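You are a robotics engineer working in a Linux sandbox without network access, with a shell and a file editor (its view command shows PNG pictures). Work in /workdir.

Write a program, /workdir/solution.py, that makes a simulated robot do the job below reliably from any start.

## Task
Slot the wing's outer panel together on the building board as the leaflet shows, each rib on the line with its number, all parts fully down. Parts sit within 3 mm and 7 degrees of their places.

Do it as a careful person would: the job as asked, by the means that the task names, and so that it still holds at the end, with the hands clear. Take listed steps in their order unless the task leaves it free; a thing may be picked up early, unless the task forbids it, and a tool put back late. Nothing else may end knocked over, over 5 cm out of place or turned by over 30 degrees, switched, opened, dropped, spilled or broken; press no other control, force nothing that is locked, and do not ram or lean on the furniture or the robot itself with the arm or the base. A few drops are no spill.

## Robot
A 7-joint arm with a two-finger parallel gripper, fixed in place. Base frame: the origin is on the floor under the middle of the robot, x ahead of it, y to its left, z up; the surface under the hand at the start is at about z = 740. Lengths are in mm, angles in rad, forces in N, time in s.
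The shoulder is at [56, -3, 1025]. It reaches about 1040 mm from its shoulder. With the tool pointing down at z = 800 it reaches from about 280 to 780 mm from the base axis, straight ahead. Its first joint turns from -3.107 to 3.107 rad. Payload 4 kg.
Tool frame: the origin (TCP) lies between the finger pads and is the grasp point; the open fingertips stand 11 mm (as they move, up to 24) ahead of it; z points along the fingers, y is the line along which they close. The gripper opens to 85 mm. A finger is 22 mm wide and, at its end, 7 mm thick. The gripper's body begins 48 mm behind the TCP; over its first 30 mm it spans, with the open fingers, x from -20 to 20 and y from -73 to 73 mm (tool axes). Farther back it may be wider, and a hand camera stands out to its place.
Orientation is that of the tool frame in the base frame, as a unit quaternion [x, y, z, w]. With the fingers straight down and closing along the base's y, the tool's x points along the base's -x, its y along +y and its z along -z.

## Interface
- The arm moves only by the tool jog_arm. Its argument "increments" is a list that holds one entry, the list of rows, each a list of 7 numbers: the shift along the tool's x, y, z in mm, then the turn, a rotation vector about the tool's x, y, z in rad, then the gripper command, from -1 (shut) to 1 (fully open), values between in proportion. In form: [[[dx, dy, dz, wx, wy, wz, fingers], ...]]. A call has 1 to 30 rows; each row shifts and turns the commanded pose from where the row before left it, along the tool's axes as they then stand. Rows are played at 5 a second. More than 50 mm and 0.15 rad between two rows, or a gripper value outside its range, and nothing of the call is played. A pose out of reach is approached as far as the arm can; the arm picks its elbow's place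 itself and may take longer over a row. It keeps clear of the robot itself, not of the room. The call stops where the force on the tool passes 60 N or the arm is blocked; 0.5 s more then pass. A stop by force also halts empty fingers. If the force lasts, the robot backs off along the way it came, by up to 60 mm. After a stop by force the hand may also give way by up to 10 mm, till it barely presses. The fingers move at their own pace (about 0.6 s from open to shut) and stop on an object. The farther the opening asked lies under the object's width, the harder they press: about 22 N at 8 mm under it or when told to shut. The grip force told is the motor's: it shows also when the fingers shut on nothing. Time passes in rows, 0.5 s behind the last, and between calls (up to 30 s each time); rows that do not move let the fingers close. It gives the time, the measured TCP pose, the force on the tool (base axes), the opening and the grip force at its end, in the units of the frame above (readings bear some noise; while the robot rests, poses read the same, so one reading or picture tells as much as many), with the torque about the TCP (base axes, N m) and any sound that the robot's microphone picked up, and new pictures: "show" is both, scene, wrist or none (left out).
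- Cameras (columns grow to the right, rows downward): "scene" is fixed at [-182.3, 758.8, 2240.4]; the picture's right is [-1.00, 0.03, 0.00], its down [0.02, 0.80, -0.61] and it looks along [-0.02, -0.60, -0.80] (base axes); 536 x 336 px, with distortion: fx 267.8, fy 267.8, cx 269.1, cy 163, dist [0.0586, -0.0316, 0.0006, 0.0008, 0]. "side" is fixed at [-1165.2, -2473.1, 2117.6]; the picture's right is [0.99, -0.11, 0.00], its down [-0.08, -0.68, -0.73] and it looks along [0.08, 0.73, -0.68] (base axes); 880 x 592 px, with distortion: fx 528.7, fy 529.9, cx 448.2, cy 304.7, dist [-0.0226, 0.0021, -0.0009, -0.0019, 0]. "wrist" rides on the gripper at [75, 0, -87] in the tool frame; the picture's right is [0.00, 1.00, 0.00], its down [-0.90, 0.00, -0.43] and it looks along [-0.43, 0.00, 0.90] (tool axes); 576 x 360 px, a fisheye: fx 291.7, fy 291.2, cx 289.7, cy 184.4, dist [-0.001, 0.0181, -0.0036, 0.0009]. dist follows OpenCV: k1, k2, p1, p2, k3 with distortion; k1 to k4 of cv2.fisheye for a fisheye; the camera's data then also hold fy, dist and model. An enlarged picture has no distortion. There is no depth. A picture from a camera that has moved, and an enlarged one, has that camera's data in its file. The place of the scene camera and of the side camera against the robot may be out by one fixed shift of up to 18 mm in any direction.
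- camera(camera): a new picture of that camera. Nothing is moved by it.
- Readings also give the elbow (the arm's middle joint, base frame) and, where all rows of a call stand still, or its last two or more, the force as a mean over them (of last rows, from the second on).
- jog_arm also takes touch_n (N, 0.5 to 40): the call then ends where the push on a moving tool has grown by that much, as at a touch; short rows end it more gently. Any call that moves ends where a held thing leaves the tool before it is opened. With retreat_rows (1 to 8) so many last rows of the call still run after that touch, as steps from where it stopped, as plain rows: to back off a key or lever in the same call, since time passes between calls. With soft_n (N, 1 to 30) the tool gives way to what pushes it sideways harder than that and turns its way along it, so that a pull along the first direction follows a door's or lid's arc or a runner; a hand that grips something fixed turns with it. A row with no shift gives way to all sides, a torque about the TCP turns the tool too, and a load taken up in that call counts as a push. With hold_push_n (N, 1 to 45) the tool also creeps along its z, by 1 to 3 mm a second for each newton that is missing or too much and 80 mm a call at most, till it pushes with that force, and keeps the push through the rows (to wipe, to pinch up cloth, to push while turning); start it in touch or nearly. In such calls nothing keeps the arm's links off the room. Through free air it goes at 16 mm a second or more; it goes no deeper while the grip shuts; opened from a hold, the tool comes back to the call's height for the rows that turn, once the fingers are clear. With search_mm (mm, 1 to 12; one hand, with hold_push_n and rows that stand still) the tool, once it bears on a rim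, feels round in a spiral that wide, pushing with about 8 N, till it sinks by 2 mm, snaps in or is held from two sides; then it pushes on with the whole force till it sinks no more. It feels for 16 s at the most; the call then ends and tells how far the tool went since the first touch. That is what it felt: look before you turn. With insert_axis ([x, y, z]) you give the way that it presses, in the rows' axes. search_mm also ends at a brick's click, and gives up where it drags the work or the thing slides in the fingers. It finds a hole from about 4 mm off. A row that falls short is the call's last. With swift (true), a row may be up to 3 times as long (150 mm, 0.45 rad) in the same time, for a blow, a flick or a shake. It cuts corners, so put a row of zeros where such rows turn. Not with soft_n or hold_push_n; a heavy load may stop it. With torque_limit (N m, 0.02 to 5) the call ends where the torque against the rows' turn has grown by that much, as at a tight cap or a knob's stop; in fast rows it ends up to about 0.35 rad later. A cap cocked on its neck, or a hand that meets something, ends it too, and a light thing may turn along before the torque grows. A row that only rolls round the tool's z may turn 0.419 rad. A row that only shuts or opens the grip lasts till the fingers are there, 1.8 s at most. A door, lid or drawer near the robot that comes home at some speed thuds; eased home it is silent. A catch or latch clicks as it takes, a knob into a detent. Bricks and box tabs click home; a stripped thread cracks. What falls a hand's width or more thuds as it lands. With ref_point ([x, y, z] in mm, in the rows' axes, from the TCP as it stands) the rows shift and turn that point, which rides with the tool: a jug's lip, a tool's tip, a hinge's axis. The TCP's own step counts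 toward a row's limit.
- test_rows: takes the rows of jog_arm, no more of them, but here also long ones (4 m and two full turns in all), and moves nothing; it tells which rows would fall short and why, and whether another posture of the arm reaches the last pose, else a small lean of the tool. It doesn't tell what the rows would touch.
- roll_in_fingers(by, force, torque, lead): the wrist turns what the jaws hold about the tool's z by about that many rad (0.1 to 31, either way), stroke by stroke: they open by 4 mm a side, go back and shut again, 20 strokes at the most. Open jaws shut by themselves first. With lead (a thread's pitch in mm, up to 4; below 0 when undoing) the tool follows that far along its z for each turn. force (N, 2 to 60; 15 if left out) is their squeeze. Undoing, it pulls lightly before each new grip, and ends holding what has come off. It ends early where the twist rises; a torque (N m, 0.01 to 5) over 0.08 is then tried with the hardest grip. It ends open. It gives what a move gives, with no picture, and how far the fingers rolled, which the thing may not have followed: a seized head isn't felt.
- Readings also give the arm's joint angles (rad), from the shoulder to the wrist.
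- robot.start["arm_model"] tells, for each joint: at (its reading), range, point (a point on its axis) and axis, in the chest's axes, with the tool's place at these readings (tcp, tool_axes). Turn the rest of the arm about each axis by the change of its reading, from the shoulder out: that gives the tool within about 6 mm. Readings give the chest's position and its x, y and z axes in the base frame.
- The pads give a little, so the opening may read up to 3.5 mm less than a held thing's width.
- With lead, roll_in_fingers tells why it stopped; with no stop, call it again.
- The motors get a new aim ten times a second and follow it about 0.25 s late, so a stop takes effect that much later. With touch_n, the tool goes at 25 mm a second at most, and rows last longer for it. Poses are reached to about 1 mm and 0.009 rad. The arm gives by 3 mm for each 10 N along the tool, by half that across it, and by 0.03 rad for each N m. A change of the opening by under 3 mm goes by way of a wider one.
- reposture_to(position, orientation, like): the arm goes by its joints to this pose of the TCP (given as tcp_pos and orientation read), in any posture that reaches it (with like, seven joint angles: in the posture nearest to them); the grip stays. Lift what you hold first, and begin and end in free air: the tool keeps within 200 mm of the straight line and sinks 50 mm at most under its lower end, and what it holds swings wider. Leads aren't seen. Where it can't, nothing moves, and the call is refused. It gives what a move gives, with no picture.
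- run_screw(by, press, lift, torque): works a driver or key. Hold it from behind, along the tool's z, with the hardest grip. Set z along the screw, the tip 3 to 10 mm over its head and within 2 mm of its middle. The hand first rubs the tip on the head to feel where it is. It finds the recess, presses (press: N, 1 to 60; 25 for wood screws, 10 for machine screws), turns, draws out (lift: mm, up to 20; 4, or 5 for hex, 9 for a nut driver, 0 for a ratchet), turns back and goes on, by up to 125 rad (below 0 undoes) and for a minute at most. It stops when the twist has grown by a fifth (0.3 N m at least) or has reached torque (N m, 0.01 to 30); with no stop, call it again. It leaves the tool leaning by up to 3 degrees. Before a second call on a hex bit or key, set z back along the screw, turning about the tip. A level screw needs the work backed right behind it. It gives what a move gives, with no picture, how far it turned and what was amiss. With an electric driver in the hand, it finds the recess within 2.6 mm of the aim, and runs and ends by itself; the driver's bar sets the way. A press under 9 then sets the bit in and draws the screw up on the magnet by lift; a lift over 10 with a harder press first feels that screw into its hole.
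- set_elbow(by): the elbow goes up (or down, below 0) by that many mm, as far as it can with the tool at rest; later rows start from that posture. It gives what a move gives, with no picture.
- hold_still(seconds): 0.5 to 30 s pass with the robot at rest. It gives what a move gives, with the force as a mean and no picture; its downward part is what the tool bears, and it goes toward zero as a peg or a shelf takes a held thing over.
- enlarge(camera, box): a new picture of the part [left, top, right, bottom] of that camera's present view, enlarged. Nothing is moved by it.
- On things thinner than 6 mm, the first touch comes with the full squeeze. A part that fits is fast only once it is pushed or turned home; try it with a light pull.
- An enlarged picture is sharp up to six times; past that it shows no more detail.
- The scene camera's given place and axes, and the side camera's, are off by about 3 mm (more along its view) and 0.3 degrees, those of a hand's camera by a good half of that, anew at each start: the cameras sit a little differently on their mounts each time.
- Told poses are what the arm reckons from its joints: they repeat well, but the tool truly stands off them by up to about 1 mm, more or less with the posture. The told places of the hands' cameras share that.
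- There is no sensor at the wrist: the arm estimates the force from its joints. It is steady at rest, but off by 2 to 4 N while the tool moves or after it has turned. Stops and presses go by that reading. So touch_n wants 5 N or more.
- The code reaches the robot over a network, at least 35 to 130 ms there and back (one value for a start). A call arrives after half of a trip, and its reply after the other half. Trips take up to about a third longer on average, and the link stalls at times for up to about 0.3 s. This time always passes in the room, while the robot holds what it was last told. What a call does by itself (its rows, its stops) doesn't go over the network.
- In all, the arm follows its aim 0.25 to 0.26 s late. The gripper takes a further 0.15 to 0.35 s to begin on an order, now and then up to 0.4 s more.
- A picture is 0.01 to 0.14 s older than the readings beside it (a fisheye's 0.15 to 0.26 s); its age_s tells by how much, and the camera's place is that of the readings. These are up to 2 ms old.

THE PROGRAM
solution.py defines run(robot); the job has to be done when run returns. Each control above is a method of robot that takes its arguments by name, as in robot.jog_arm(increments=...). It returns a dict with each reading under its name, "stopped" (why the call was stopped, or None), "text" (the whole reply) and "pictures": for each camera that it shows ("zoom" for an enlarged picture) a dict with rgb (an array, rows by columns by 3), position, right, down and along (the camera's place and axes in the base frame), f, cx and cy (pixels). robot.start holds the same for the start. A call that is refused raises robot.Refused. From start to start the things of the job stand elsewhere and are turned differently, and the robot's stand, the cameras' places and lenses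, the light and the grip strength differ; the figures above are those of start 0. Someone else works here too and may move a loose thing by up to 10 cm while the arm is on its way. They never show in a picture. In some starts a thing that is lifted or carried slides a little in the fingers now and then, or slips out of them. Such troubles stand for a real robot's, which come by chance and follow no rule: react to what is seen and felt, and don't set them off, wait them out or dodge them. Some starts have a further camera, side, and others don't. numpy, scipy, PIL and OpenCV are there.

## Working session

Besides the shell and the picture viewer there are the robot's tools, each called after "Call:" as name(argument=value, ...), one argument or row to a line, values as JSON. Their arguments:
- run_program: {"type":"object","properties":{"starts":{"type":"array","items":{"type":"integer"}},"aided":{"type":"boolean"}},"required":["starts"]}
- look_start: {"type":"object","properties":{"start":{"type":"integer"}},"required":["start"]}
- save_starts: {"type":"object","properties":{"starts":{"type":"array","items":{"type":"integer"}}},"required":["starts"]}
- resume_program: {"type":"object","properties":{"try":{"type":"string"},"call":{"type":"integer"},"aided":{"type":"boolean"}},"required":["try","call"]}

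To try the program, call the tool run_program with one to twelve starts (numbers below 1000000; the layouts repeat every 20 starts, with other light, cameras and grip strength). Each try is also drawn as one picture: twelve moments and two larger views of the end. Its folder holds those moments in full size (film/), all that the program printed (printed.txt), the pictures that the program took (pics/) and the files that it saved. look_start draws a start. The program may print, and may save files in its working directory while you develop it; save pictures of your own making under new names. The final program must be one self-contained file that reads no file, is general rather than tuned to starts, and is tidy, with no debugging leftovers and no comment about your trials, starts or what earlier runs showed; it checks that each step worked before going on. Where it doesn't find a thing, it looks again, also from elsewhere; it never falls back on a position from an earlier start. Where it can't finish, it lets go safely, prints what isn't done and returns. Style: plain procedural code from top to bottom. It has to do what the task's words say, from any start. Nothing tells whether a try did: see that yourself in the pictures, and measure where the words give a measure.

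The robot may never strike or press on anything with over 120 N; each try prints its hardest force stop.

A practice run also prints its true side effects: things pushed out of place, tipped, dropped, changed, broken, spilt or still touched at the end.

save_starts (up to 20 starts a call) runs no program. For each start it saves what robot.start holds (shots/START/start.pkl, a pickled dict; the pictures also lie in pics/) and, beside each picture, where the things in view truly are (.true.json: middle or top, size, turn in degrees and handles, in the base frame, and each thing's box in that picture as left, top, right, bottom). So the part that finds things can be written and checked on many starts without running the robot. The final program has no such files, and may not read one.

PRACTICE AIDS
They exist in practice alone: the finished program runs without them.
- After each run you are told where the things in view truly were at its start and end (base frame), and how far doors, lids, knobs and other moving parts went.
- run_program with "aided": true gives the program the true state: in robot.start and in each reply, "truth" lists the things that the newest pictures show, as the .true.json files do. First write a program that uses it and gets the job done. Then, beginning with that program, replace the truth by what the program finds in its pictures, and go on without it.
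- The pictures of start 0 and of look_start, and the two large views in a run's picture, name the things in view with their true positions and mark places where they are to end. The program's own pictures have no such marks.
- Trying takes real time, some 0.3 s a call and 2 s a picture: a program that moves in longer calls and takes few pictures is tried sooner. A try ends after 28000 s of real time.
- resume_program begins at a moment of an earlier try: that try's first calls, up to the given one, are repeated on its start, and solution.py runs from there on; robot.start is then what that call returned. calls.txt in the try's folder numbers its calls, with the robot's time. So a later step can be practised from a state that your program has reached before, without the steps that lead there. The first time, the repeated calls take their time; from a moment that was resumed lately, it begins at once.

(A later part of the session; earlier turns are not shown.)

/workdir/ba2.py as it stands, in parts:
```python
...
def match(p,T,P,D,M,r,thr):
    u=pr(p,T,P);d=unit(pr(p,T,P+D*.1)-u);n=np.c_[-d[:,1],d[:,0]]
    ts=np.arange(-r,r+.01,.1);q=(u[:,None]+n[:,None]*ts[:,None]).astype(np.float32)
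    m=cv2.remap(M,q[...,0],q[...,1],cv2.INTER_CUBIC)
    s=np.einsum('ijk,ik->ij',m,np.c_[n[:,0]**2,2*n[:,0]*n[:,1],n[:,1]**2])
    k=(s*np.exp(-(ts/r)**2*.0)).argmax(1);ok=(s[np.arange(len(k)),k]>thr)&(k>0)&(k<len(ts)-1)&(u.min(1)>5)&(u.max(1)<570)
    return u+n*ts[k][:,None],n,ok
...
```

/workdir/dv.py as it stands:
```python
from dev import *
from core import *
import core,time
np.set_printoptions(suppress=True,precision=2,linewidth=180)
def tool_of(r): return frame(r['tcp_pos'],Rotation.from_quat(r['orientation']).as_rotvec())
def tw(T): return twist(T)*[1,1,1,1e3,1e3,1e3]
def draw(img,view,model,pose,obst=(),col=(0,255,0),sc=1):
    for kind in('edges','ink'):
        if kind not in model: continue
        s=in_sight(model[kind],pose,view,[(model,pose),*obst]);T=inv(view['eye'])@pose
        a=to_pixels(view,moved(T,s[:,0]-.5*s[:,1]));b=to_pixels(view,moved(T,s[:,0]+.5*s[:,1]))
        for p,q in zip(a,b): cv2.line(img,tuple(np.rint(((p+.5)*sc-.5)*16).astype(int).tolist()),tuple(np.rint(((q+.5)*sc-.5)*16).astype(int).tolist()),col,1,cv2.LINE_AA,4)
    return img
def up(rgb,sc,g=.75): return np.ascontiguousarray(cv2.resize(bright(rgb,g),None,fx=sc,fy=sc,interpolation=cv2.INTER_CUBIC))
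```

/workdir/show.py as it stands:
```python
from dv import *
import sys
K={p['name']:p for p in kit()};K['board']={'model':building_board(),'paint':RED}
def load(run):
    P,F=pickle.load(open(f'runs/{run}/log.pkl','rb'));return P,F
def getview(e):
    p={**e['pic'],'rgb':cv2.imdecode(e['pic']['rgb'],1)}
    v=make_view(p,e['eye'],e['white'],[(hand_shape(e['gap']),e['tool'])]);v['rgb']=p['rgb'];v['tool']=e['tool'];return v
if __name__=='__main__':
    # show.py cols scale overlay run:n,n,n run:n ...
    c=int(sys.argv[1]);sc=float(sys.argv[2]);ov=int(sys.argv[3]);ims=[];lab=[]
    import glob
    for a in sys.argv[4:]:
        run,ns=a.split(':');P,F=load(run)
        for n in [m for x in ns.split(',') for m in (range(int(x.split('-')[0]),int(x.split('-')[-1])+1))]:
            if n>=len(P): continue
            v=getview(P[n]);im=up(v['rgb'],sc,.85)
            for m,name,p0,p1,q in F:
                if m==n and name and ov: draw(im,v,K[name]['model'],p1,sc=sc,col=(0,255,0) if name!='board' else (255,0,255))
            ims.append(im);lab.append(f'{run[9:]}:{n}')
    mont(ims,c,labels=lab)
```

Call:
run_program(
  starts=[0,13,18,19],
  aided=true,
)

```text
start 0: the program ran to its end; ended at 521 s after 188 calls; force stops 0; side effects: wp rib3 is still touched; picture: runs/013_start0/film.png
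truly, at the start (base frame, mm): main spar middle [301.0, 111.0, 761.0], turned -90.0 degrees; thin spar cap middle [323.0, 111.0, 754.0], turned -90.0 degrees; leading edge middle [346.0, 111.0, 758.0], turned -90.0 degrees; rear spar middle [370.0, 111.0, 758.0], turned -90.0 degrees; trailing edge middle [398.0, 112.0, 757.0], turned -90.0 degrees; top spar middle [425.0, 112.0, 755.0], turned -90.0 degrees; wing rib middle [535.0, -215.0, 761.0], turned -79.0 degrees; wing rib middle [536.0, -244.0, 761.0], turned -79.0 degrees; wing rib middle [549.0, -270.0, 761.0], turned -79.0 degrees; wing rib middle [549.0, -298.0, 761.0], turned -79.0 degrees; wing rib middle [550.0, -326.0, 761.0], turned -79.0 degrees; wing rib middle [563.0, -352.0, 761.0], turned -79.0 degrees; wing rib middle [564.0, -381.0, 761.0], turned -79.0 degrees; wing rib middle [574.0, -407.0, 761.0], turned -79.0 degrees; wing rib middle [572.0, -436.0, 761.0], turned -79.0 degrees; wing rib middle [582.0, -463.0, 761.0], turned -79.0 degrees
truly, at the end (base frame, mm): main spar middle [301.0, 111.0, 761.0], turned -90.0 degrees; thin spar cap middle [334.0, 114.0, 759.0], turned -90.0 degrees; leading edge middle [346.0, 111.0, 758.0], turned -90.0 degrees; rear spar middle [370.0, 111.0, 758.0], turned -90.0 degrees; trailing edge middle [398.0, 111.0, 757.0], turned -90.0 degrees; top spar middle [425.0, 112.0, 755.0], turned -90.0 degrees; wing rib middle [540.0, -220.0, 761.0], turned -79.0 degrees; wing rib middle [541.0, -250.0, 761.0], turned -79.0 degrees; wing rib middle [553.0, -274.0, 761.0], turned -79.0 degrees; wing rib middle [553.0, -303.0, 761.0], turned -79.0 degrees; wing rib middle [554.0, -331.0, 761.0], turned -79.0 degrees; wing rib middle [580.0, -307.0, 762.0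], turned 105.0 degrees; wing rib middle [568.0, -387.0, 761.0], turned -79.0 degrees; wing rib middle [578.0, -412.0, 761.0], turned -79.0 degrees; wing rib middle [576.0, -443.0, 761.0], turned -79.0 degrees; wing rib middle [648.0, -349.0, 751.0], turned -169.0 degrees
CRASH

start 13: the program ran to its end; ended at 531 s after 202 calls; force stops 0; side effects: none; picture: runs/013_start13/film.png
truly, at the start (base frame, mm): main spar middle [59.0, 422.0, 761.0], turned -45.0 degrees; thin spar cap middle [75.0, 438.0, 754.0], turned -45.0 degrees; leading edge middle [91.0, 454.0, 758.0], turned -45.0 degrees; rear spar middle [109.0, 471.0, 758.0], turned -45.0 degrees; trailing edge middle [128.0, 490.0, 757.0], turned -45.0 degrees; top spar middle [148.0, 509.0, 755.0], turned -45.0 degrees; wing rib middle [375.0, 435.0, 761.0], turned -40.0 degrees; wing rib middle [394.0, 413.0, 761.0], turned -40.0 degrees; wing rib middle [420.0, 402.0, 761.0], turned -40.0 degrees; wing rib middle [438.0, 379.0, 761.0], turned -40.0 degrees; wing rib middle [457.0, 358.0, 761.0], turned -40.0 degrees; wing rib middle [484.0, 346.0, 761.0], turned -40.0 degrees; wing rib middle [502.0, 325.0, 761.0], turned -40.0 degrees; wing rib middle [528.0, 311.0, 761.0], turned -40.0 degrees; wing rib middle [544.0, 288.0, 761.0], turned -40.0 degrees; wing rib middle [569.0, 273.0, 761.0], turned -40.0 degrees
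truly, at the end (base frame, mm): main spar middle [59.0, 422.0, 761.0], turned -45.0 degrees; thin spar cap middle [75.0, 437.0, 754.0], turned -45.0 degrees; leading edge middle [91.0, 454.0, 758.0], turned -45.0 degrees; rear spar middle [108.0, 471.0, 758.0], turned -45.0 degrees; trailing edge middle [156.0, 528.0, 747.0], turned -45.0 degrees; top spar middle [146.0, 511.0, 755.0], turned -45.0 degrees; wing rib middle [383.0, 425.0, 761.0], turned -39.0 degrees; wing rib middle [377.0, 442.0, 754.0], turned -41.0 degrees; wing rib middle [429.0, 392.0, 761.0], turned -39.0 degrees; wing rib middle [447.0, 370.0, 761.0], turned -39.0 degrees; wing rib middle [466.0, 350.0, 761.0], turned -39.0 degrees; wing rib middle [501.0, 331.0, 755.0], turned 135.0 degrees; wing rib middle [512.0, 318.0, 761.0], turned -39.0 degrees; wing rib middle [530.0, 314.0, 755.0], turned -70.0 degrees; wing rib middle [542.0, 284.0, 755.0], turned 145.0 degrees; wing rib middle [571.0, 276.0, 755.0], turned -58.0 degrees
CRASH

start 18: the program ran to its end; ended at 521 s after 212 calls; force stops 0; side effects: none; picture: runs/013_start18/film.png
truly, at the start (base frame, mm): main spar middle [194.0, 301.0, 761.0], turned -45.0 degrees; thin spar cap middle [210.0, 316.0, 754.0], turned -45.0 degrees; leading edge middle [226.0, 332.0, 758.0], turned -45.0 degrees; rear spar middle [243.0, 349.0, 758.0], turned -45.0 degrees; trailing edge middle [263.0, 369.0, 757.0], turned -45.0 degrees; top spar middle [282.0, 388.0, 755.0], turned -45.0 degrees; wing rib middle [554.0, 244.0, 761.0], turned -40.0 degrees; wing rib middle [573.0, 223.0, 761.0], turned -40.0 degrees; wing rib middle [599.0, 211.0, 761.0], turned -40.0 degrees; wing rib middle [617.0, 189.0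, 761.0], turned -40.0 degrees; wing rib middle [636.0, 167.0, 761.0], turned -40.0 degrees; wing rib middle [662.0, 155.0, 761.0], turned -40.0 degrees; wing rib middle [681.0, 134.0, 761.0], turned -40.0 degrees; wing rib middle [706.0, 120.0, 761.0], turned -40.0 degrees; wing rib middle [722.0, 96.0, 761.0], turned -40.0 degrees; wing rib middle [747.0, 82.0, 761.0], turned -40.0 degrees
truly, at the end (base frame, mm): main spar middle [186.0, 293.0, 761.0], turned -46.0 degrees; thin spar cap middle [202.0, 309.0, 754.0], turned -46.0 degrees; leading edge middle [219.0, 326.0, 760.0], turned -46.0 degrees; rear spar middle [296.0, 409.0, 761.0], turned -45.0 degrees; trailing edge middle [255.0, 361.0, 757.0], turned -46.0 degrees; top spar middle [275.0, 380.0, 755.0], turned -46.0 degrees; wing rib middle [552.0, 246.0, 761.0], turned -40.0 degrees; wing rib middle [571.0, 224.0, 761.0], turned -40.0 degrees; wing rib middle [597.0, 212.0, 761.0], turned -40.0 degrees; wing rib middle [615.0, 190.0, 761.0], turned -40.0 degrees; wing rib middle [541.0, 294.0, 741.0], turned -8.0 degrees; wing rib middle [661.0, 157.0, 761.0], turned -40.0 degrees; wing rib middle [680.0, 136.0, 761.0], turned -40.0 degrees; wing rib middle [704.0, 121.0, 761.0], turned -40.0 degrees; wing rib middle [721.0, 98.0, 761.0], turned -40.0 degrees; wing rib middle [745.0, 83.0, 761.0], turned -40.0 degrees
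CRASH

start 19: the program ran to its end; ended at 523 s after 159 calls; force stops 0; side effects: none; picture: runs/013_start19/film.png
truly, at the start (base frame, mm): main spar middle [292.0, 253.0, 761.0], turned -91.0 degrees; thin spar cap middle [314.0, 253.0, 754.0], turned -91.0 degrees; leading edge middle [337.0, 252.0, 758.0], turned -91.0 degrees; rear spar middle [361.0, 252.0, 758.0], turned -91.0 degrees; trailing edge middle [389.0, 251.0, 757.0], turned -91.0 degrees; top spar middle [416.0, 251.0, 755.0], turned -91.0 degrees; wing rib middle [544.0, -71.0, 761.0], turned -90.0 degrees; wing rib middle [539.0, -99.0, 761.0], turned -90.0 degrees; wing rib middle [547.0, -127.0, 761.0], turned -90.0 degrees; wing rib middle [541.0, -155.0, 761.0], turned -90.0 degrees; wing rib middle [536.0, -183.0, 761.0], turned -90.0 degrees; wing rib middle [544.0, -211.0, 761.0], turned -90.0 degrees; wing rib middle [539.0, -239.0, 761.0], turned -90.0 degrees; wing rib middle [545.0, -267.0, 761.0], turned -90.0 degrees; wing rib middle [537.0, -295.0, 761.0], turned -90.0 degrees; wing rib middle [541.0, -323.0, 761.0], turned -90.0 degrees
truly, at the end (base frame, mm): main spar middle [292.0, 253.0, 761.0], turned -91.0 degrees; thin spar cap middle [314.0, 253.0, 754.0], turned -91.0 degrees; leading edge middle [337.0, 252.0, 758.0], turned -91.0 degrees; rear spar middle [361.0, 252.0, 758.0], turned -91.0 degrees; trailing edge middle [389.0, 251.0, 757.0], turned -91.0 degrees; top spar middle [416.0, 251.0, 755.0], turned -91.0 degrees; wing rib middle [543.0, -71.0, 761.0], turned -90.0 degrees; wing rib middle [539.0, -99.0, 761.0], turned -90.0 degrees; wing rib middle [546.0, -127.0, 761.0], turned -90.0 degrees; wing rib middle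 [572.0, -38.0, 754.0], turned -90.0 degrees; wing rib middle [536.0, -183.0, 761.0], turned -90.0 degrees; wing rib middle [544.0, -211.0, 761.0], turned -90.0 degrees; wing rib middle [539.0, -239.0, 761.0], turned -90.0 degrees; wing rib middle [545.0, -267.0, 761.0], turned -90.0 degrees; wing rib middle [537.0, -295.0, 761.0], turned -90.0 degrees; wing rib middle [541.0, -323.0, 761.0], turned -90.0 degrees
CRASH
```

```bash
cd /workdir; cat > nt.sh <<'EOF'
#!/bin/bash
# nt.sh run [from] [to]
grep -v "locate\| down \|\] lens\|\] board\|^  \|^Trace\|^Timeout\|^$\|\] site\|\] held" runs/$1/notes.txt | sed -E 's/ +/ /g; s/\[ /[/g; s/stopped in row [0-9]+: the force on the tool changed by as much a/touch/; s/\.0([],) ])/\1/g; s/ \{\}//' | awk -v a=${2:-0} -v b=${3:-9999} '{n=substr($1,2)+0; if(n>=a&&n<=b) print}' | cut -c1-${4:-170}
EOF
chmod +x nt.sh; ./nt.sh 013_start0; echo; ./nt.sh 013_start18
```

```text
[15] see rib 5 [0.1 0.1 0.4 -0.2 -0.5 -0.3] 0.78 0.87 89.2
[15] grasp [-0.2 1. 0. -2.6 5.3 3.4] -0 9.01
[15] DROP
[15] SHORT [90.5 375.5 -12.9 5.7 0.5 -133.9]
[16] check rib 5 [-1.2 -0.7 1.8 -0.7 1.6 -0.5] 0.13 0.11 105.9
[19] study rib 5 [7.6 23. 15.4 14.8 19. 17.6 13.3]
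[19] TROUBLE rib 5 not there 113.5 [506.6, -477.8, 871] 0.0
[19] TRUTH [('wing rib', [631, -330, 765], -83, 9)]
[23] hunt rib 5 [32.9 733.1 745.8 179.1 1.2 -30.9] 0.67
[26] study rib 5 [0. 12. 23.2 13.2 10.4 12.7 17.8]
[26] hunt rib 5 [333.7 819.8 770.6 -101.8 -32.6 17.3] 0.73
[29] study rib 5 [1.1 9.9 10. 9.1 10.5 7.7 11.1]
[29] hunt rib 5 [177.3 734.5 743.7 176.5 5.2 -31.6] 0.68
[32] study rib 5 [0. 13.3 12.2 19.5 14.1 22.6 12.6]
[36] hunt rib 5 [-314.9 684.2 760.8 143.7 19.4 -179.3] 0.68
[39] study rib 5 [0. 7.4 4. 4.1 5.6 4.8 5.7]
[39] hunt rib 5 [-262.9 708.8 739.1 4.3 6.3 33.3] 0.66
[42] study rib 5 [0. 16.2 18. 22.4 15.4 20.4 22.9]
[42] hunt rib 5 [-121.4 711. 736.4 176.6 4.9 -33.3] 0.68
[45] study rib 5 [0. 14.8 18.9 19.2 12.1 10.8 16. ]
[45] RESULT rib 5 not found
[46] see thin spar cap [-0.3 -0.3 -0.2 2.4 0.1 0.3] 1.07 0.91 337.1
[46] grasp [-0.7 -0.7 -0.4 -0. -0. 0.6] 0.43 11.03
[46] DROP
[46] SHORT [38.8 -178.3 -23.1 4.6 2.8 -1.2]
[47] check thin spar cap [2. 9.2 0.2 4.4 2. 1.4] 0.82 0.78 356.4
[50] study thin spar cap [56.9 101.5 100. ]
[50] studied [333.1 114.3 760.7 -89.7 -0.1 9.4] [-3.3 11.2 6.7 162. -1.3 2.1] 0.94 365.2
[50] EVENT 375.6 touch [334.7, 114.8, 788.3] 12.9 [-0.1, -0.9, 0.3]
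[50] SHORT [0.5 0.9 -7.3 -2.8 1.4 -0.3]
[50] EVENT 376.7 touch [334.8, 114.7, 788.2] 12.9 [-0.1, 1.3, 0.2]
[50] SHORT [0.4 1. -7.2 -2.8 1.4 -0.3]
[50] grasp [0.4 1. -7.2 -2.8 1.4 -0.3] 7.21 13.13
[50] missed 12.9
[51] check thin spar cap [0.1 -0. -0.6 4.2 -1.8 0.5] 1.01 0.89 383.7
[51] EVENT 390.5 touch [333.7, 114.2, 787.3] 12.9 [-0.7, -1.5, -0.5]
[51] SHORT [-0.1 -0.2 -6.9 1.4 -3.8 2.7]
[51] EVENT 391.7 touch [334.6, 114.3, 787.8] 12.9 [-2, 0.5, 1]
[51] SHORT [-0. 0.7 -7.4 -2.8 -2.4 2.7]
[51] grasp [-0. 0.7 -7.4 -2.8 -2.4 2.7] 7.37 13.18
[51] missed 12.9
[52] check thin spar cap [-0. 0.1 -0.3 3.7 0.1 0.3] 1 0.9 398.7
[52] EVENT 405.3 touch [333.4, 114.8, 787.2] 14.1 [0.4, -0.1, -0.2]
[52] SHORT [0.4 -0.6 -7. 2.8 3.2 0.2]
[52] EVENT 406.5 touch [334.3, 114.8, 787.8] 13.7 [-1, 0.8, 1.5]
[52] SHORT [0.4 0.3 -7.6 -5.7 6. 0.2]
[52] grasp [0.4 0.3 -7.6 -5.7 6. 0.2] 7.64 13.23
[52] missed 14.1
[53] check thin spar cap [0.2 -0.1 -1.1 4.3 -4. 1.5] 1.01 0.91 413.4
[53] RESULT thin spar cap failed
[54] see rib 3 [-0. -0.8 0.1 -1.7 -0.4 -0.4] 0.71 0.69 418.8
[54] grasp [-0.2 0.4 -0.4 -1.4 -6.6 -0.9] 0.4 9.07
[54] DROP
[54] SHORT [56.7 426.2 -12.1 2.8 -1.7 -154. ]
[55] check rib 3 [15.3 13.4 -0.6 1.5 -9.4 -28. ] 0.2 0.18 434.4
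[58] study rib 3 [10.8 54.1 50.3 91.3 43.8 45. 36.4]
[58] studied [576.4 -309.2 757.6 10.2 -4.9 -115.9] [21.8 28.4 14.5 -2020.3 -40.1 -94. ] 0.76 442.1
[58] EVENT 457.1 touch [567.1, -316.8, 794.3] 41.4 [-0.9, 0, 2.2]
[58] SHORT [-0. 3.8 -17.5 -19. 11.7 7. ]
[58] EVENT 458.5 touch [568.8, -314.8, 788.5] 41.1 [-0.4, -0.3, 0.5]
[58] SHORT [1.5 2.2 -11.6 0.2 3.3 -2.2]
[58] grasp [1.5 2.2 -11.6 0.2 3.3 -2.2] 11.67 41.0
[58] missed 41.1
[59] check rib 3 [3.1 -0.3 -0.7 -3.5 1.8 -6.5] 0.64 0.73 463.5
[62] study rib 3 [86.5 53.3 51. 88.4 48. 48. 41.5]
[62] studied [579.7 -309.5 758. 10.1 -5.2 -117.5] [3.1 0. -0.7 -28.5 4.2 -4.7] 0.72 471.3
[62] grasp [0.4 0.2 -0.2 -1.8 -2.9 0.1] 0.24 41.0
[62] missed 26.3
[63] check rib 3 [-1.7 -0.4 0.3 -1.3 -12.1 -0.8] 0.24 0.16 497.4
[66] study rib 3 [22.4 67.5 60. 66.9 54.2 55.3 56.8]
[66] studied [555.5 -302.1 760.5 10.7 -0.1 1.5] [-23.3 0.5 27.7 2076.5 46.1 97.7] 0.53 505.0
[66] Traceback (most recent call last):
[66] cpu 204.69

[15] see rib 10 [0.1 -0.3 0.4 1.7 -0.1 0.1] 0.78 0.89 88.7
[15] grasp [-0.4 -0.1 0.2 1. 2.6 -0.3] -0.17 9.07
[15] DROP
[15] SHORT [2.7 36.4 -14.2 -4.3 1.5 -17.5]
[16] check rib 10 [-0.3 -26. -0.6 3.5 -5. 149.6] 0.22 0.39 104.5
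[19] study rib 10 [8.8 25.3 15.9 13.7 24.8 14.9 21.5]
[19] studied [650.7 148.5 753.8 47.8 -8.1 6.3] [-1.5 -21.3 -10.7 104.7 -143. -30.4] 0.34 111.5
[19] TROUBLE rib 10 not there 111.5 [592.2, 112.2, 863.8] 0.0
[19] TRUTH [('wing rib', [541, 294, 741], -8, 90)]
[23] hunt rib 10 [540.1 294.1 739.6 52.4 0.4 -91. ] 0.98
[26] study rib 10 [109.5 52.3 46.3 114.5 37.8 49.2 32.3]
[26] studied [540.2 293. 740.9 52.4 0.1 -90. ] [-0.8 -0.9 -0.7 16.9 0.1 -3.9] 0.88 151.4
[26] EVENT 166 touch [538, 288.9, 771.7] 40.7 [-0.3, 0.3, 1.9]
[26] SHORT [-0.1 0.8 -11.3 -0.9 4.1 2.5]
[26] EVENT 167.3 touch [538.2, 289.4, 771.7] 40.7 [1.7, -1, -0.4]
[26] SHORT [0.4 0.7 -11.3 1.8 3.2 -8.2]
[26] grasp [0.4 0.7 -11.3 1.8 3.2 -8.2] 11.34 41.0
[26] missed 40.7
[27] check rib 10 [-0.1 -0.3 -0.1 -0.3 -1.7 -5.2] 1.15 0.87 172.2
[27] EVENT 177 touch [537.8, 288.9, 771.4] 40.7 [0.9, -1.5, -0.1]
[27] SHORT [0.1 0.6 -10.7 5.4 -0.3 -0.3]
[27] EVENT 178.2 touch [537.4, 289.2, 771.7] 40.7 [-0.2, -0.6, 1.5]
[27] SHORT [0. 0.1 -11. -2.7 -2. -0.3]
[27] grasp [0. 0.1 -11. -2.7 -2. -0.3] 10.96 41.0
[27] missed 40.7
[28] check rib 10 [0. 0. 0. 0.3 -0.4 -1.6] 1.15 0.9 183.1
[28] EVENT 187.8 touch [536.9, 288.9, 771.9] 40.5 [0.7, -0.6, 1.8]
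[28] SHORT [-0.5 -0.1 -11.1 2.7 -0.9 0.1]
[28] EVENT 189 touch [537.3, 288.9, 771.8] 40.5 [-0.2, -1.5, 0.5]
[28] SHORT [-0.2 0.3 -11. 3.6 1.8 0.1]
[28] grasp [-0.2 0.3 -11. 3.6 1.8 0.1] 11.04 41.0
[28] missed 40.5
[29] check rib 10 [0.1 -0.2 0. -1. 0. 0.1] 1.15 0.9 194.0
[29] RESULT rib 10 failed
[30] see trailing edge [0.4 -0. -0.1 -5.9 -0.1 0.1] 1.17 1 197.6
[30] grasp [0.7 0.8 -1.1 -7.1 -1.3 3.1] 1.07 28.12
[30] DROP
[30] SHORT [-7.5 -154.4 -20.2 -5.7 1.1 -62.5]
[30] EVENT 213.6 stopped in row 15: the force on the tool changed by as much [312.2, 426.3, 779.4] 12 [-0.5, -0.1, 1]
[30] SHORT [-0.6 -0.3 -13.4 2.6 1. 0. ]
[31] check trailing edge [0. -0.9 -0.1 -13.1 0.1 1.9] 1.17 0.99 219.8
[31] RESULT trailing edge back 0 [0. -0.9 -0.1 -0. 0. 0. ]
[32] see rib 7 [0.1 1.2 0.2 1.4 -0.1 0.5] 0.77 0.89 224.6
[32] grasp [-0.6 0.1 -0.9 -3.6 -1.8 0.1] 0.92 9.06
[32] DROP
[32] SHORT [23.5 251. -13.4 -5.4 3.3 -56.9]
[33] check rib 7 [-6.7 -24.5 0.9 9.8 9.4 72.5] 0.22 0.27 240.3
[36] study rib 7 [6.5 29.5 36.6 30.1 29. 15.8 29. ]
[36] studied [664.8 164.4 752.8 48.4 -6.4 4.1] [15.8 32. -11.1 68.7 -112.4 -25.3] 0.49 247.7
[36] TROUBLE rib 7 not there 247.7 [630.7, 77.1, 866.7] 0.0
[36] TRUTH [('wing rib', [541, 294, 741], -8, 90), ('wing rib', [646, 195, 767], -39, 5)]
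[40] hunt rib 7 [-135.9 679.2 746.4 -120.9 -15.4 -43.5] 0.66
[43] study rib 7 [0. 0.1 0.2 0.2 0.1 0.1 0.2]
[43] hunt rib 7 [-78.1 810.9 741.5 -50. -10.6 -179.4] 0.64
[46] study rib 7 [1.4 11.5 7.4 8.5 8.5 4.8 7. ]
[46] hunt rib 7 [638.5 198. 766.5 43.8 2.3 68.4] 0.54
[49] study rib 7 [18.7 78.2 51.1 53.2 45.9 41.9 41.8]
[49] studied [645.4 194.6 766.4 51.1 -5.4 -0. ] [5.1 -21.6 18. -1187.6 -41.6 191.4] 0.92 350.9
[49] grasp [0.5 -0.5 0.8 -1.8 2.9 -0.9] -0.77 9.02
[49] put back -0.36
[50] check rib 7 [0.6 0.7 0.2 -0.2 -1.7 -0.6] 0.76 0.88 386.9
[50] RESULT rib 7 back 1 [0.6 0.7 0.2 -0. -0. -0. ]
[51] see rear spar [0.3 -0.6 -0.2 1.2 -0.6 -1.6] 0.83 0.77 391.6
[51] grasp [-0. -0.6 0. 0.8 2.5 5.9] -0.04 10.02
[51] DROP
[51] SHORT [5.2 -68.9 -19.2 4.1 -1.3 5. ]
[52] check rear spar [2. -21. 1.1 -1. 20.6 -29.1] 0.2 0.28 410.5
[55] study rear spar [6. 48.6 46.2 16.4 48.7 16.2 59.3]
[55] studied [224.3 325.6 750.3 134.7 -0.2 179.3] [4.5 -28.8 5.2 -4.3 -3138.1 -17.7] 0.93 418.9
[55] EVENT 436.7 touch [222.1, 322.8, 788.2] 23.9 [2.5, -0.4, 3.2]
[55] SHORT [-0.4 1.4 -13.2 -4.8 1.3 -3.9]
[55] EVENT 438 touch [220.4, 322.5, 780.8] 23.9 [-0.2, -0.1, 1.9]
[55] SHORT [0.6 -0. -5.8 6.3 -3.3 -3.1]
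[55] grasp [0.6 -0. -5.8 6.3 -3.3 -3.1] 5.85 24.0
[55] missed 9.7
[56] check rear spar [0. 2. 1.9 4.4 -3.2 3.3] 0.59 0.81 448.7
[59] study rear spar [51.8 51.7 66.1 62.7 51.4 60. 62.5]
[59] studied [217.4 324.7 758.1 134.3 -0. 88.3] [4.2 -11.5 -1.7 -1588. -6.6 2.7] 0.49 457.0
[59] TROUBLE rear spar not there 457 [171.7, 288.3, 912.2] 0.0
[59] TRUTH [('leading edge', [219, 326, 760], -46, 59), ('rear spar', [296, 409, 761], -45, 0), ('wing rib', [541, 294, 741], -8, 90)]
[63] hunt rear spar [250.1 357.9 759.6 134.5 0.6 56.1] 0.76
[66] study rear spar [69.5 54.1 74.7 74.6 54.8 72.3 72.3]
[66] studied [250.2 358.5 758.6 134.3 -0.1 85.8] [0.4 1.8 0.6 518.2 -9. 11. ] 0.51 503.9
[66] Traceback (most recent call last):
[66] cpu 188.68
```

```bash
cd /workdir && python3 show.py 3 0.6 1 013_start18:26,27,55,56 013_start0:50,58,62,26,19; python3 - <<'EOF'
import pickle
R=pickle.load(open('/workdir/runs/013_start18/read.pkl','rb'))
for r in R:
    if 163<r[0]<168: print(r[0],r[1][:3,3],r[4],r[5])
EOF
grep -n "" runs/013_start18/calls.txt | sed -n 68,76p | cut -c1-300
```

```text
163.7 [537.4 288.7 795.8] [0.7, -1.4, -0.3] 
166.0 [538.  288.9 771.7] [-0.3, 0.3, 1.9] stopped in row 8: the force on the tool changed by as much as was asked; the commanded pose now lies on the row's line, as far along as the tool got
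167.3 [538.2 289.4 771.7] [1.7, -1.0, -0.4] stopped in row 3: the force on the tool changed by as much as was asked; the commanded pose now lies on the row's line, as far along as the tool got
68:68 168.1 s jog_arm
69:69 169.4 s jog_arm
70:70 170.6 s jog_arm
71:71 172.2 s jog_arm
72:72 172.8 s enlarge
73:73 174.8 s jog_arm
74:74 177.0 s jog_arm
75:75 178.2 s jog_arm
76:76 179.0 s jog_arm
```

View /workdir/pics/a.png

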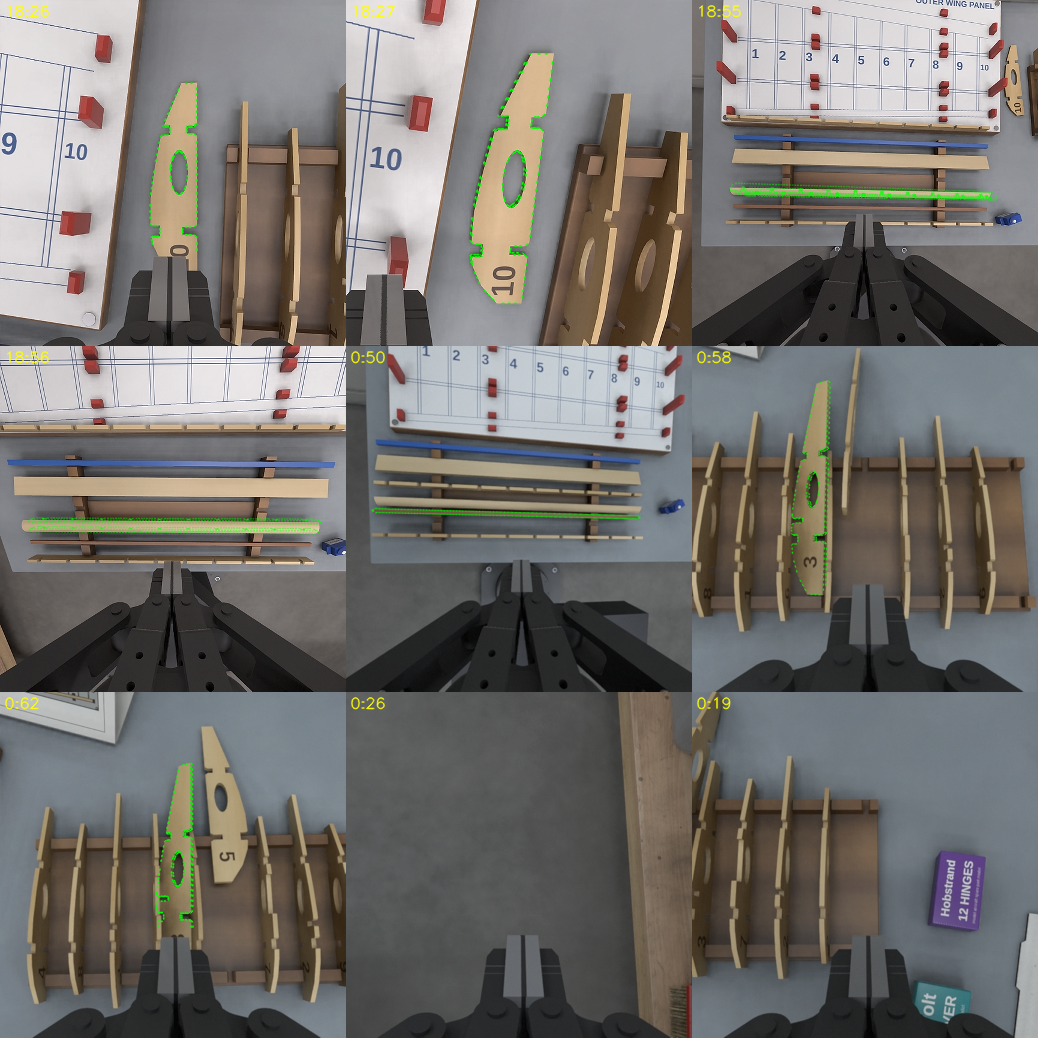

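```bash
cd /workdir && ./nt.sh 013_start13 | grep -v "SHORT\|EVENT\|DROP"; echo; ./nt.sh 013_start19 | grep -v "SHORT\|EVENT\|DROP"
```

```text
[15] see rib 5 [-0.2 0.3 0.1 0.1 -0.4 -0.9] 0.78 0.86 90.4
[15] grasp [-0.1 0.5 0. 1. 2.2 -0.6] -0.04 9.0
[16] check rib 5 [-1.9 -0.2 -0.2 0.5 -2.7 -1.2] 0.76 0.87 105.9
[16] RESULT rib 5 back 0 [-1.9 -0.2 -0.2 0. -0. -0. ]
[17] see servo [-0.2 -0.6 0.2 13. 0.1 -3.5] 0.71 0.68 109.6
[17] grasp [-0.4 0.5 -0.1 -2. 0.1 2.5] 0.06 18.33
[18] check servo [-17.9 5. -0.1 0.2 -0.5 -29.8] 0 0.09 129.4
[21] study servo [0. 36.9 39.6 42.7 39.6 37.1 51.7]
[21] studied [636. 262.8 739.8 -49.6 18.1 -131.1] [36.7 32.3 9.5 -1972.3 1102. -117.2] 0.33 137.8
[21] TROUBLE servo not there 137.8 [542.8, 225.3, 832.9] 0.0
[21] TRUTH [('wing rib', [450, 368, 761], -39, 10), ('wing rib', [502, 330, 758], -39, 70), ('wing rib', [512, 317, 761], -39, 6), ('wing rib', [530, 315, 765], -47, 34),
[25] hunt servo [639.7 263.9 741.7 -42.1 10. 22.3] 0.62
[28] study servo [40.2 45.7 36.6 40.6 47.6 37.1 39.4]
[28] studied [638.3 259.4 741.6 -54.9 -2.7 5.2] [5.8 -8.5 3. -281.9 -268.9 -163.8] 0.31 180.8
[28] hunt servo [619. 242.8 747. 140.1 -5.9 -12.6] 0.53
[31] study servo [12.1 47.4 37.2 36.3 46.1 39.8 41.3]
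[31] studied [638.1 257.7 749.9 -52.9 2.7 -166.8] [-3. -23.6 30.1 -315.9 -3020.8 43.4] 0.33 207.8
[31] hunt servo [616.7 267. 738. 146. -46.6 -12.6] 0.53
[34] study servo [7.8 43.4 42.5 39.4 46.3 44.1 45.6]
[34] studied [637.5 257.4 751.7 130.2 -19. 163. ] [2.6 -6.2 53.9 2813. -152.3 -757.3] 0.37 234.9
[38] hunt servo [640.8 264.8 742.5 -41.4 8.1 28.8] 0.57
[41] study servo [40.9 46.4 39.3 42.9 48.8 38.5 39.6]
[41] studied [638.6 257.8 748.2 -50.9 16.9 -166.7] [3.8 0.5 40.1 2890.3 -301.4 -123.1] 0.34 279.5
[41] hunt servo [431. 757.2 758.2 -139.6 -15.6 -8. ] 0.52
[44] study servo [0. 12.4 15.2 14.4 12.5 13.3 12.9]
[44] hunt servo [610.7 242.4 745. -161.1 -64. 18.8] 0.5
[47] study servo [8.5 39.8 38.7 38.9 35.7 39.2 36.1]
[47] studied [636.6 257.4 742.2 -163.6 80.4 -111.9] [-12.2 -13. 42.5 -803.5 1947.8 1964.1] 0.31 333.6
[47] RESULT servo not found
[48] see rib 7 [-0.2 -12.1 -0.3 -9.1 -0.1 2. ] 0.54 0.48 346.6
[48] grasp [0.7 -0.3 -3.1 -1.8 -0.9 -2.2] 3.1 9.38
[48] missed 10.1
[49] see thin spar cap [0.1 -0.4 -0. 1.9 -0. 0.2] 1.07 0.77 358.8
[49] grasp [-0.1 0. 0.2 5.5 -2.3 -5.5] -0.16 11.03
[50] check thin spar cap [0.1 -0.1 -0.3 9.6 -0.9 2. ] 1.06 0.85 377.9
[50] RESULT thin spar cap back 0 [0.1 -0.1 -0.3 0. -0. 0. ]
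[51] see rib 2 [4.6 -6.2 -0.1 -3.7 -0.1 -64.2] 0.38 0.27 382.4
[52] see trailing edge [0.5 -0.4 -0.2 0.5 -0.1 2.6] 1.14 1 386.6
[52] grasp [0.3 0.1 -0.5 -0.3 4.6 -1.2] 0.49 28.01
[53] check trailing edge [2.7 -23.8 0.2 -0.6 5.7 -27.9] 0.24 0.31 409.8
[56] study trailing edge [1.4 79.4 71.5]
[56] studied [160.4 523.6 740.1 135. 0.1 5.7] [-1.2 46. -16.1 3. -157.1 -3131.4] 0.84 420.3
[56] grasp [-0. 0.5 -22.5 3.7 0.2 3.2] 22.46 30.09
[56] missed 30.0
[57] check trailing edge [0. 1. -2.9 -14.2 -5.2 0.4] 0.79 0.61 443.0
[60] study trailing edge [72.7 84.4 93.3]
[60] studied [154.7 527. 748.7 -45. -0.1 62.5] [6.5 -1.9 11.4 -0.3 -1760.8 -2601.7] 0.8 452.9
[60] grasp [-0.5 0.6 -20.6 5.2 4.1 -1.2] 20.58 21.5
[60] missed 22.1
[61] check trailing edge [-0.2 0. -0.1 -4.1 -0.5 -1. ] 0.89 0.75 477.6
[61] grasp [0.4 0.2 -20.7 -1.8 2. -0.3] 20.73 21.5
[61] missed 22.1
[62] check trailing edge [0.3 -0.1 -0. 0.8 0.8 1.9] 0.87 0.76 491.9
[62] RESULT trailing edge failed
[63] see rib 8 [-2.8 -13.9 0.1 -2.6 -0.2 17.8] 0.56 0.87 495.3
[63] grasp [-0.7 -0.5 -0.7 -0.1 -4.7 -1.6] 0.67 9.11
[64] check rib 8 [-3.5 -25.6 -0.4 -2. -2.9 122.1] 0.21 0.25 510.5
[67] study rib 8 [7.8 60.4 43.8 50. 53.9 41.8 47.1]
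[67] studied [379.4 421.6 759.9 51.3 -0.1 0.3] [0.2 29.5 -0.1 8.7 -2. -1.5] 0.67 517.7
[67] Traceback (most recent call last):
[67] cpu 177.42

[15] see rib 6 [0.2 0.1 0.5 -0.9 -0.2 0.3] 0.74 0.84 84.7
[15] grasp [0.3 -0.4 0.3 -0. -4.2 -2.9] -0.33 9.04
[16] check rib 6 [-15.2 0.1 0. -9.1 2.7 -1. ] 0.09 0.18 108.8
[19] study rib 6 [6.8 14.5 13.2 13.3 15.1 12.9 12.4]
[19] TROUBLE rib 6 not there 115.8 [488.6, -162.9, 881.6] 0.0
[19] TRUTH []
[23] hunt rib 6 [61.9 803.9 742.1 -4.1 -4.9 36.9] 0.69
[26] study rib 6 [0. 16.4 25. 13.6 16. 23.6 24.2]
[26] studied [71.7 858.3 759.8 4.4 7.1 33.5] [4.9 53.5 -10.1 -62.5 256.4 0.8] 0.19 156.5
[26] hunt rib 6 [-52.1 795.5 753.4 -2.2 -2.4 37.2] 0.75
[29] study rib 6 [0. 11.2 11.5 14.8 13.1 27.4 17.6]
[29] studied [-14.6 857.1 783.9 -178.7 -2.3 157.5] [106.5 71.4 9.9 18.1 -3014.5 388.1] 0.2 184.3
[29] hunt rib 6 [204. 801.1 746. -4.4 -6.2 37.1] 0.68
[32] study rib 6 [0. 13.5 17.4 13.9 12.9 15.3 11.3]
[36] hunt rib 6 [-56.8 768. 751. 173.4 8.4 -39.2] 0.72
[39] study rib 6 [0. 0.1 0. 9.1 0.1 8.5 0. ]
[39] hunt rib 6 [-189.1 761.7 758.9 -178.3 -1.6 -38.7] 0.72
[42] study rib 6 [0. 13.8 19.6 23.5 13.1 17.5 6.8]
[42] hunt rib 6 [-333. 762.3 747.7 138.3 9.9 0.4] 0.66
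[45] study rib 6 [0. 6.6 8.6 4. 5. 8.2 5.2]
[45] RESULT rib 6 not found
[46] see servo [-0.6 -0.7 0.1 -9. -0. 9.8] 0.73 0.83 347.5
[46] grasp [0.2 -0.3 -0.2 4.3 1.3 -0.2] 0.19 18.23
[47] check servo [-4.3 -2.1 0.4 0.3 0.7 -28.8] 0 0.06 375.1
[50] study servo [0. 38.9 31.8 38.1 46. 36.2 33.2]
[50] studied [369.9 -18.3 770.3 -77.6 -41.5 -176.9] [-26.8 5.4 42.2 328.7 -2403.2 167.7] 0.2 383.4
[50] TROUBLE servo not there 383.4 [370.8, -45.3, 822.7] 0.0
[50] TRUTH []
[54] hunt servo [372.8 -32.9 762. 94.2 -19.1 7.7] 0.63
[57] study servo [42.7 56.5 37.3 37.7 55.6 35.4 36.7]
[57] studied [372.6 -30.8 758.6 90.9 17.4 0.4] [-8.6 -1.8 -0.7 -124.3 630.7 -104. ] 0.42 425.7
[57] hunt servo [771.9 213.6 744.1 77.8 -13.2 -19.2] 0.21
[60] study servo [0. 15. 12.9 12.2 15.2 13.9 14.8]
[60] hunt servo [733.5 241.5 784.4 -156.2 -15.8 -31.4] 0.26
[63] study servo [0. 14.5 9.1 9.2 18.1 6. 7.5]
[67] hunt servo [371.7 -31.5 755.7 93.5 11.8 6.6] 0.74
[67] Traceback (most recent call last):
[67] cpu 240.19
```

```bash
cd /workdir && python3 show.py 3 0.55 1 013_start13:19,21,60 013_start19:55,57,20
```

```text
(no output)
```

View /workdir/pics/a.png

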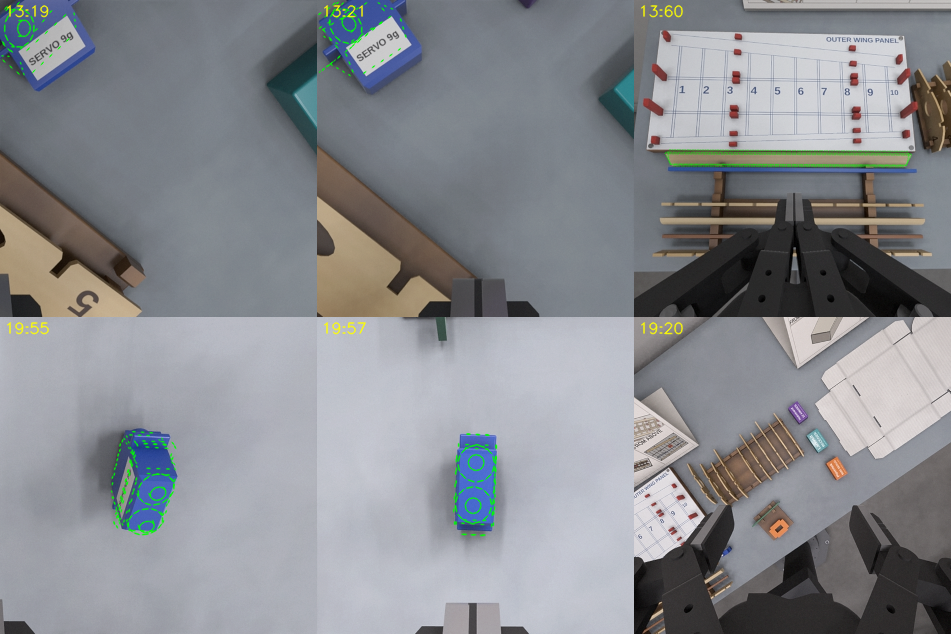

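```bash
cd /workdir && cat > o3.py <<'EOF'
from show import *
P,F=load('013_start13');v=getview(P[60]);B=P[60]['poses']['board']
for px in [(655-634,31),(905-634,36),(648-634,150),(916-634,152)]:
    p=np.array(px)/.55;T=inv(B)@v['eye'];r=T[:3,:3]@np.r_[(p-v['centre'])/v['f'],1];print(T[:3,3]-r*T[2,3]/r[2])
import re,glob
S={}
for d in glob.glob('runs/01[01]_*'):
    for l in open(d+'/notes.txt'):
        m=re.match(r'\[\d+\] (see|check) (.*?) \[(.*)\] (\S+) (\S+) (\S+) (\S+)$',l)
        if m: S.setdefault((m[1],m[2][:3] if 'rib' in m[2] else m[2]),[]).append([float(m[4]),max(float(m[5]),float(m[6])),norm([float(x) for x in m[3].split()][:3])])
for k,v in sorted(S.items()): v=np.sort(v,0);print(k,len(v),v[:3,0],v[:3,1],v[-3:,2])
EOF
python3 o3.py
```

```text
[-225.48  150.97    0.  ]
[218.93 152.25   0.  ]
[-213.81  -64.      0.  ]
[218.07 -64.43   0.  ]
('check', 'brace') 20 [0.8  0.83 0.83] [0.86 0.88 0.93] [1.19 1.21 1.39]
('check', 'leading edge') 12 [0.74 0.75 0.79] [0.62 0.79 0.87] [0.71 0.89 0.94]
('check', 'main spar') 12 [0.42 0.42 0.45] [0.7  0.72 0.73] [1.03 1.04 2.07]
('check', 'rear spar') 12 [0.46 0.48 0.49] [0.67 0.67 0.68] [1.03 1.26 2.12]
('check', 'rib') 152 [0.36 0.5  0.52] [0.53 0.57 0.65] [4.87 4.91 6.93]
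('check', 'servo') 16 [0.57 0.58 0.62] [0.59 0.59 0.59] [1.54 1.59 1.77]
('check', 'servo tray') 16 [0.89 1.05 1.05] [0.92 0.93 0.94] [1.34 1.68 2.42]
('check', 'thin spar cap') 16 [0.07 0.6  0.62] [0.14 0.64 0.73] [1.73 2.47 4.12]
('check', 'top spar') 16 [0.97 0.98 1.  ] [0.61 0.69 0.69] [1.36 1.39 1.44]
('check', 'trailing edge') 13 [0.57 0.65 0.89] [0.35 0.6  0.84] [ 0.83  7.56 15.96]
('see', 'brace') 12 [0.89 0.9  0.91] [0.94 0.95 0.95] [0.37 0.51 0.52]
('see', 'leading edge') 13 [0.4  0.99 1.02] [0.85 0.95 0.96] [1.06 1.12 1.81]
('see', 'main spar') 12 [0.52 0.6  0.61] [0.72 0.72 0.72] [0.65 0.76 0.81]
('see', 'rear spar') 17 [0.74 0.76 0.77] [0.66 0.67 0.69] [0.73 0.73 0.78]
('see', 'rib') 120 [0.61 0.67 0.67] [0.8  0.82 0.82] [6.02 6.65 7.01]
('see', 'servo') 12 [0.62 0.64 0.65] [0.6  0.66 0.67] [0.88 1.05 1.08]
('see', 'servo tray') 12 [1.03 1.13 1.14] [0.92 0.93 0.93] [0.92 1.1  4.63]
('see', 'thin spar cap') 13 [0.94 0.97 0.98] [0.9 0.9 0.9] [2.33 3.11 3.55]
('see', 'top spar') 17 [0.81 0.81 0.88] [0.73 0.75 0.76] [1.7  2.02 2.28]
('see', 'trailing edge') 20 [0.56 1.03 1.04] [0.99 0.99 0.99] [1.46 1.62 1.75]
```

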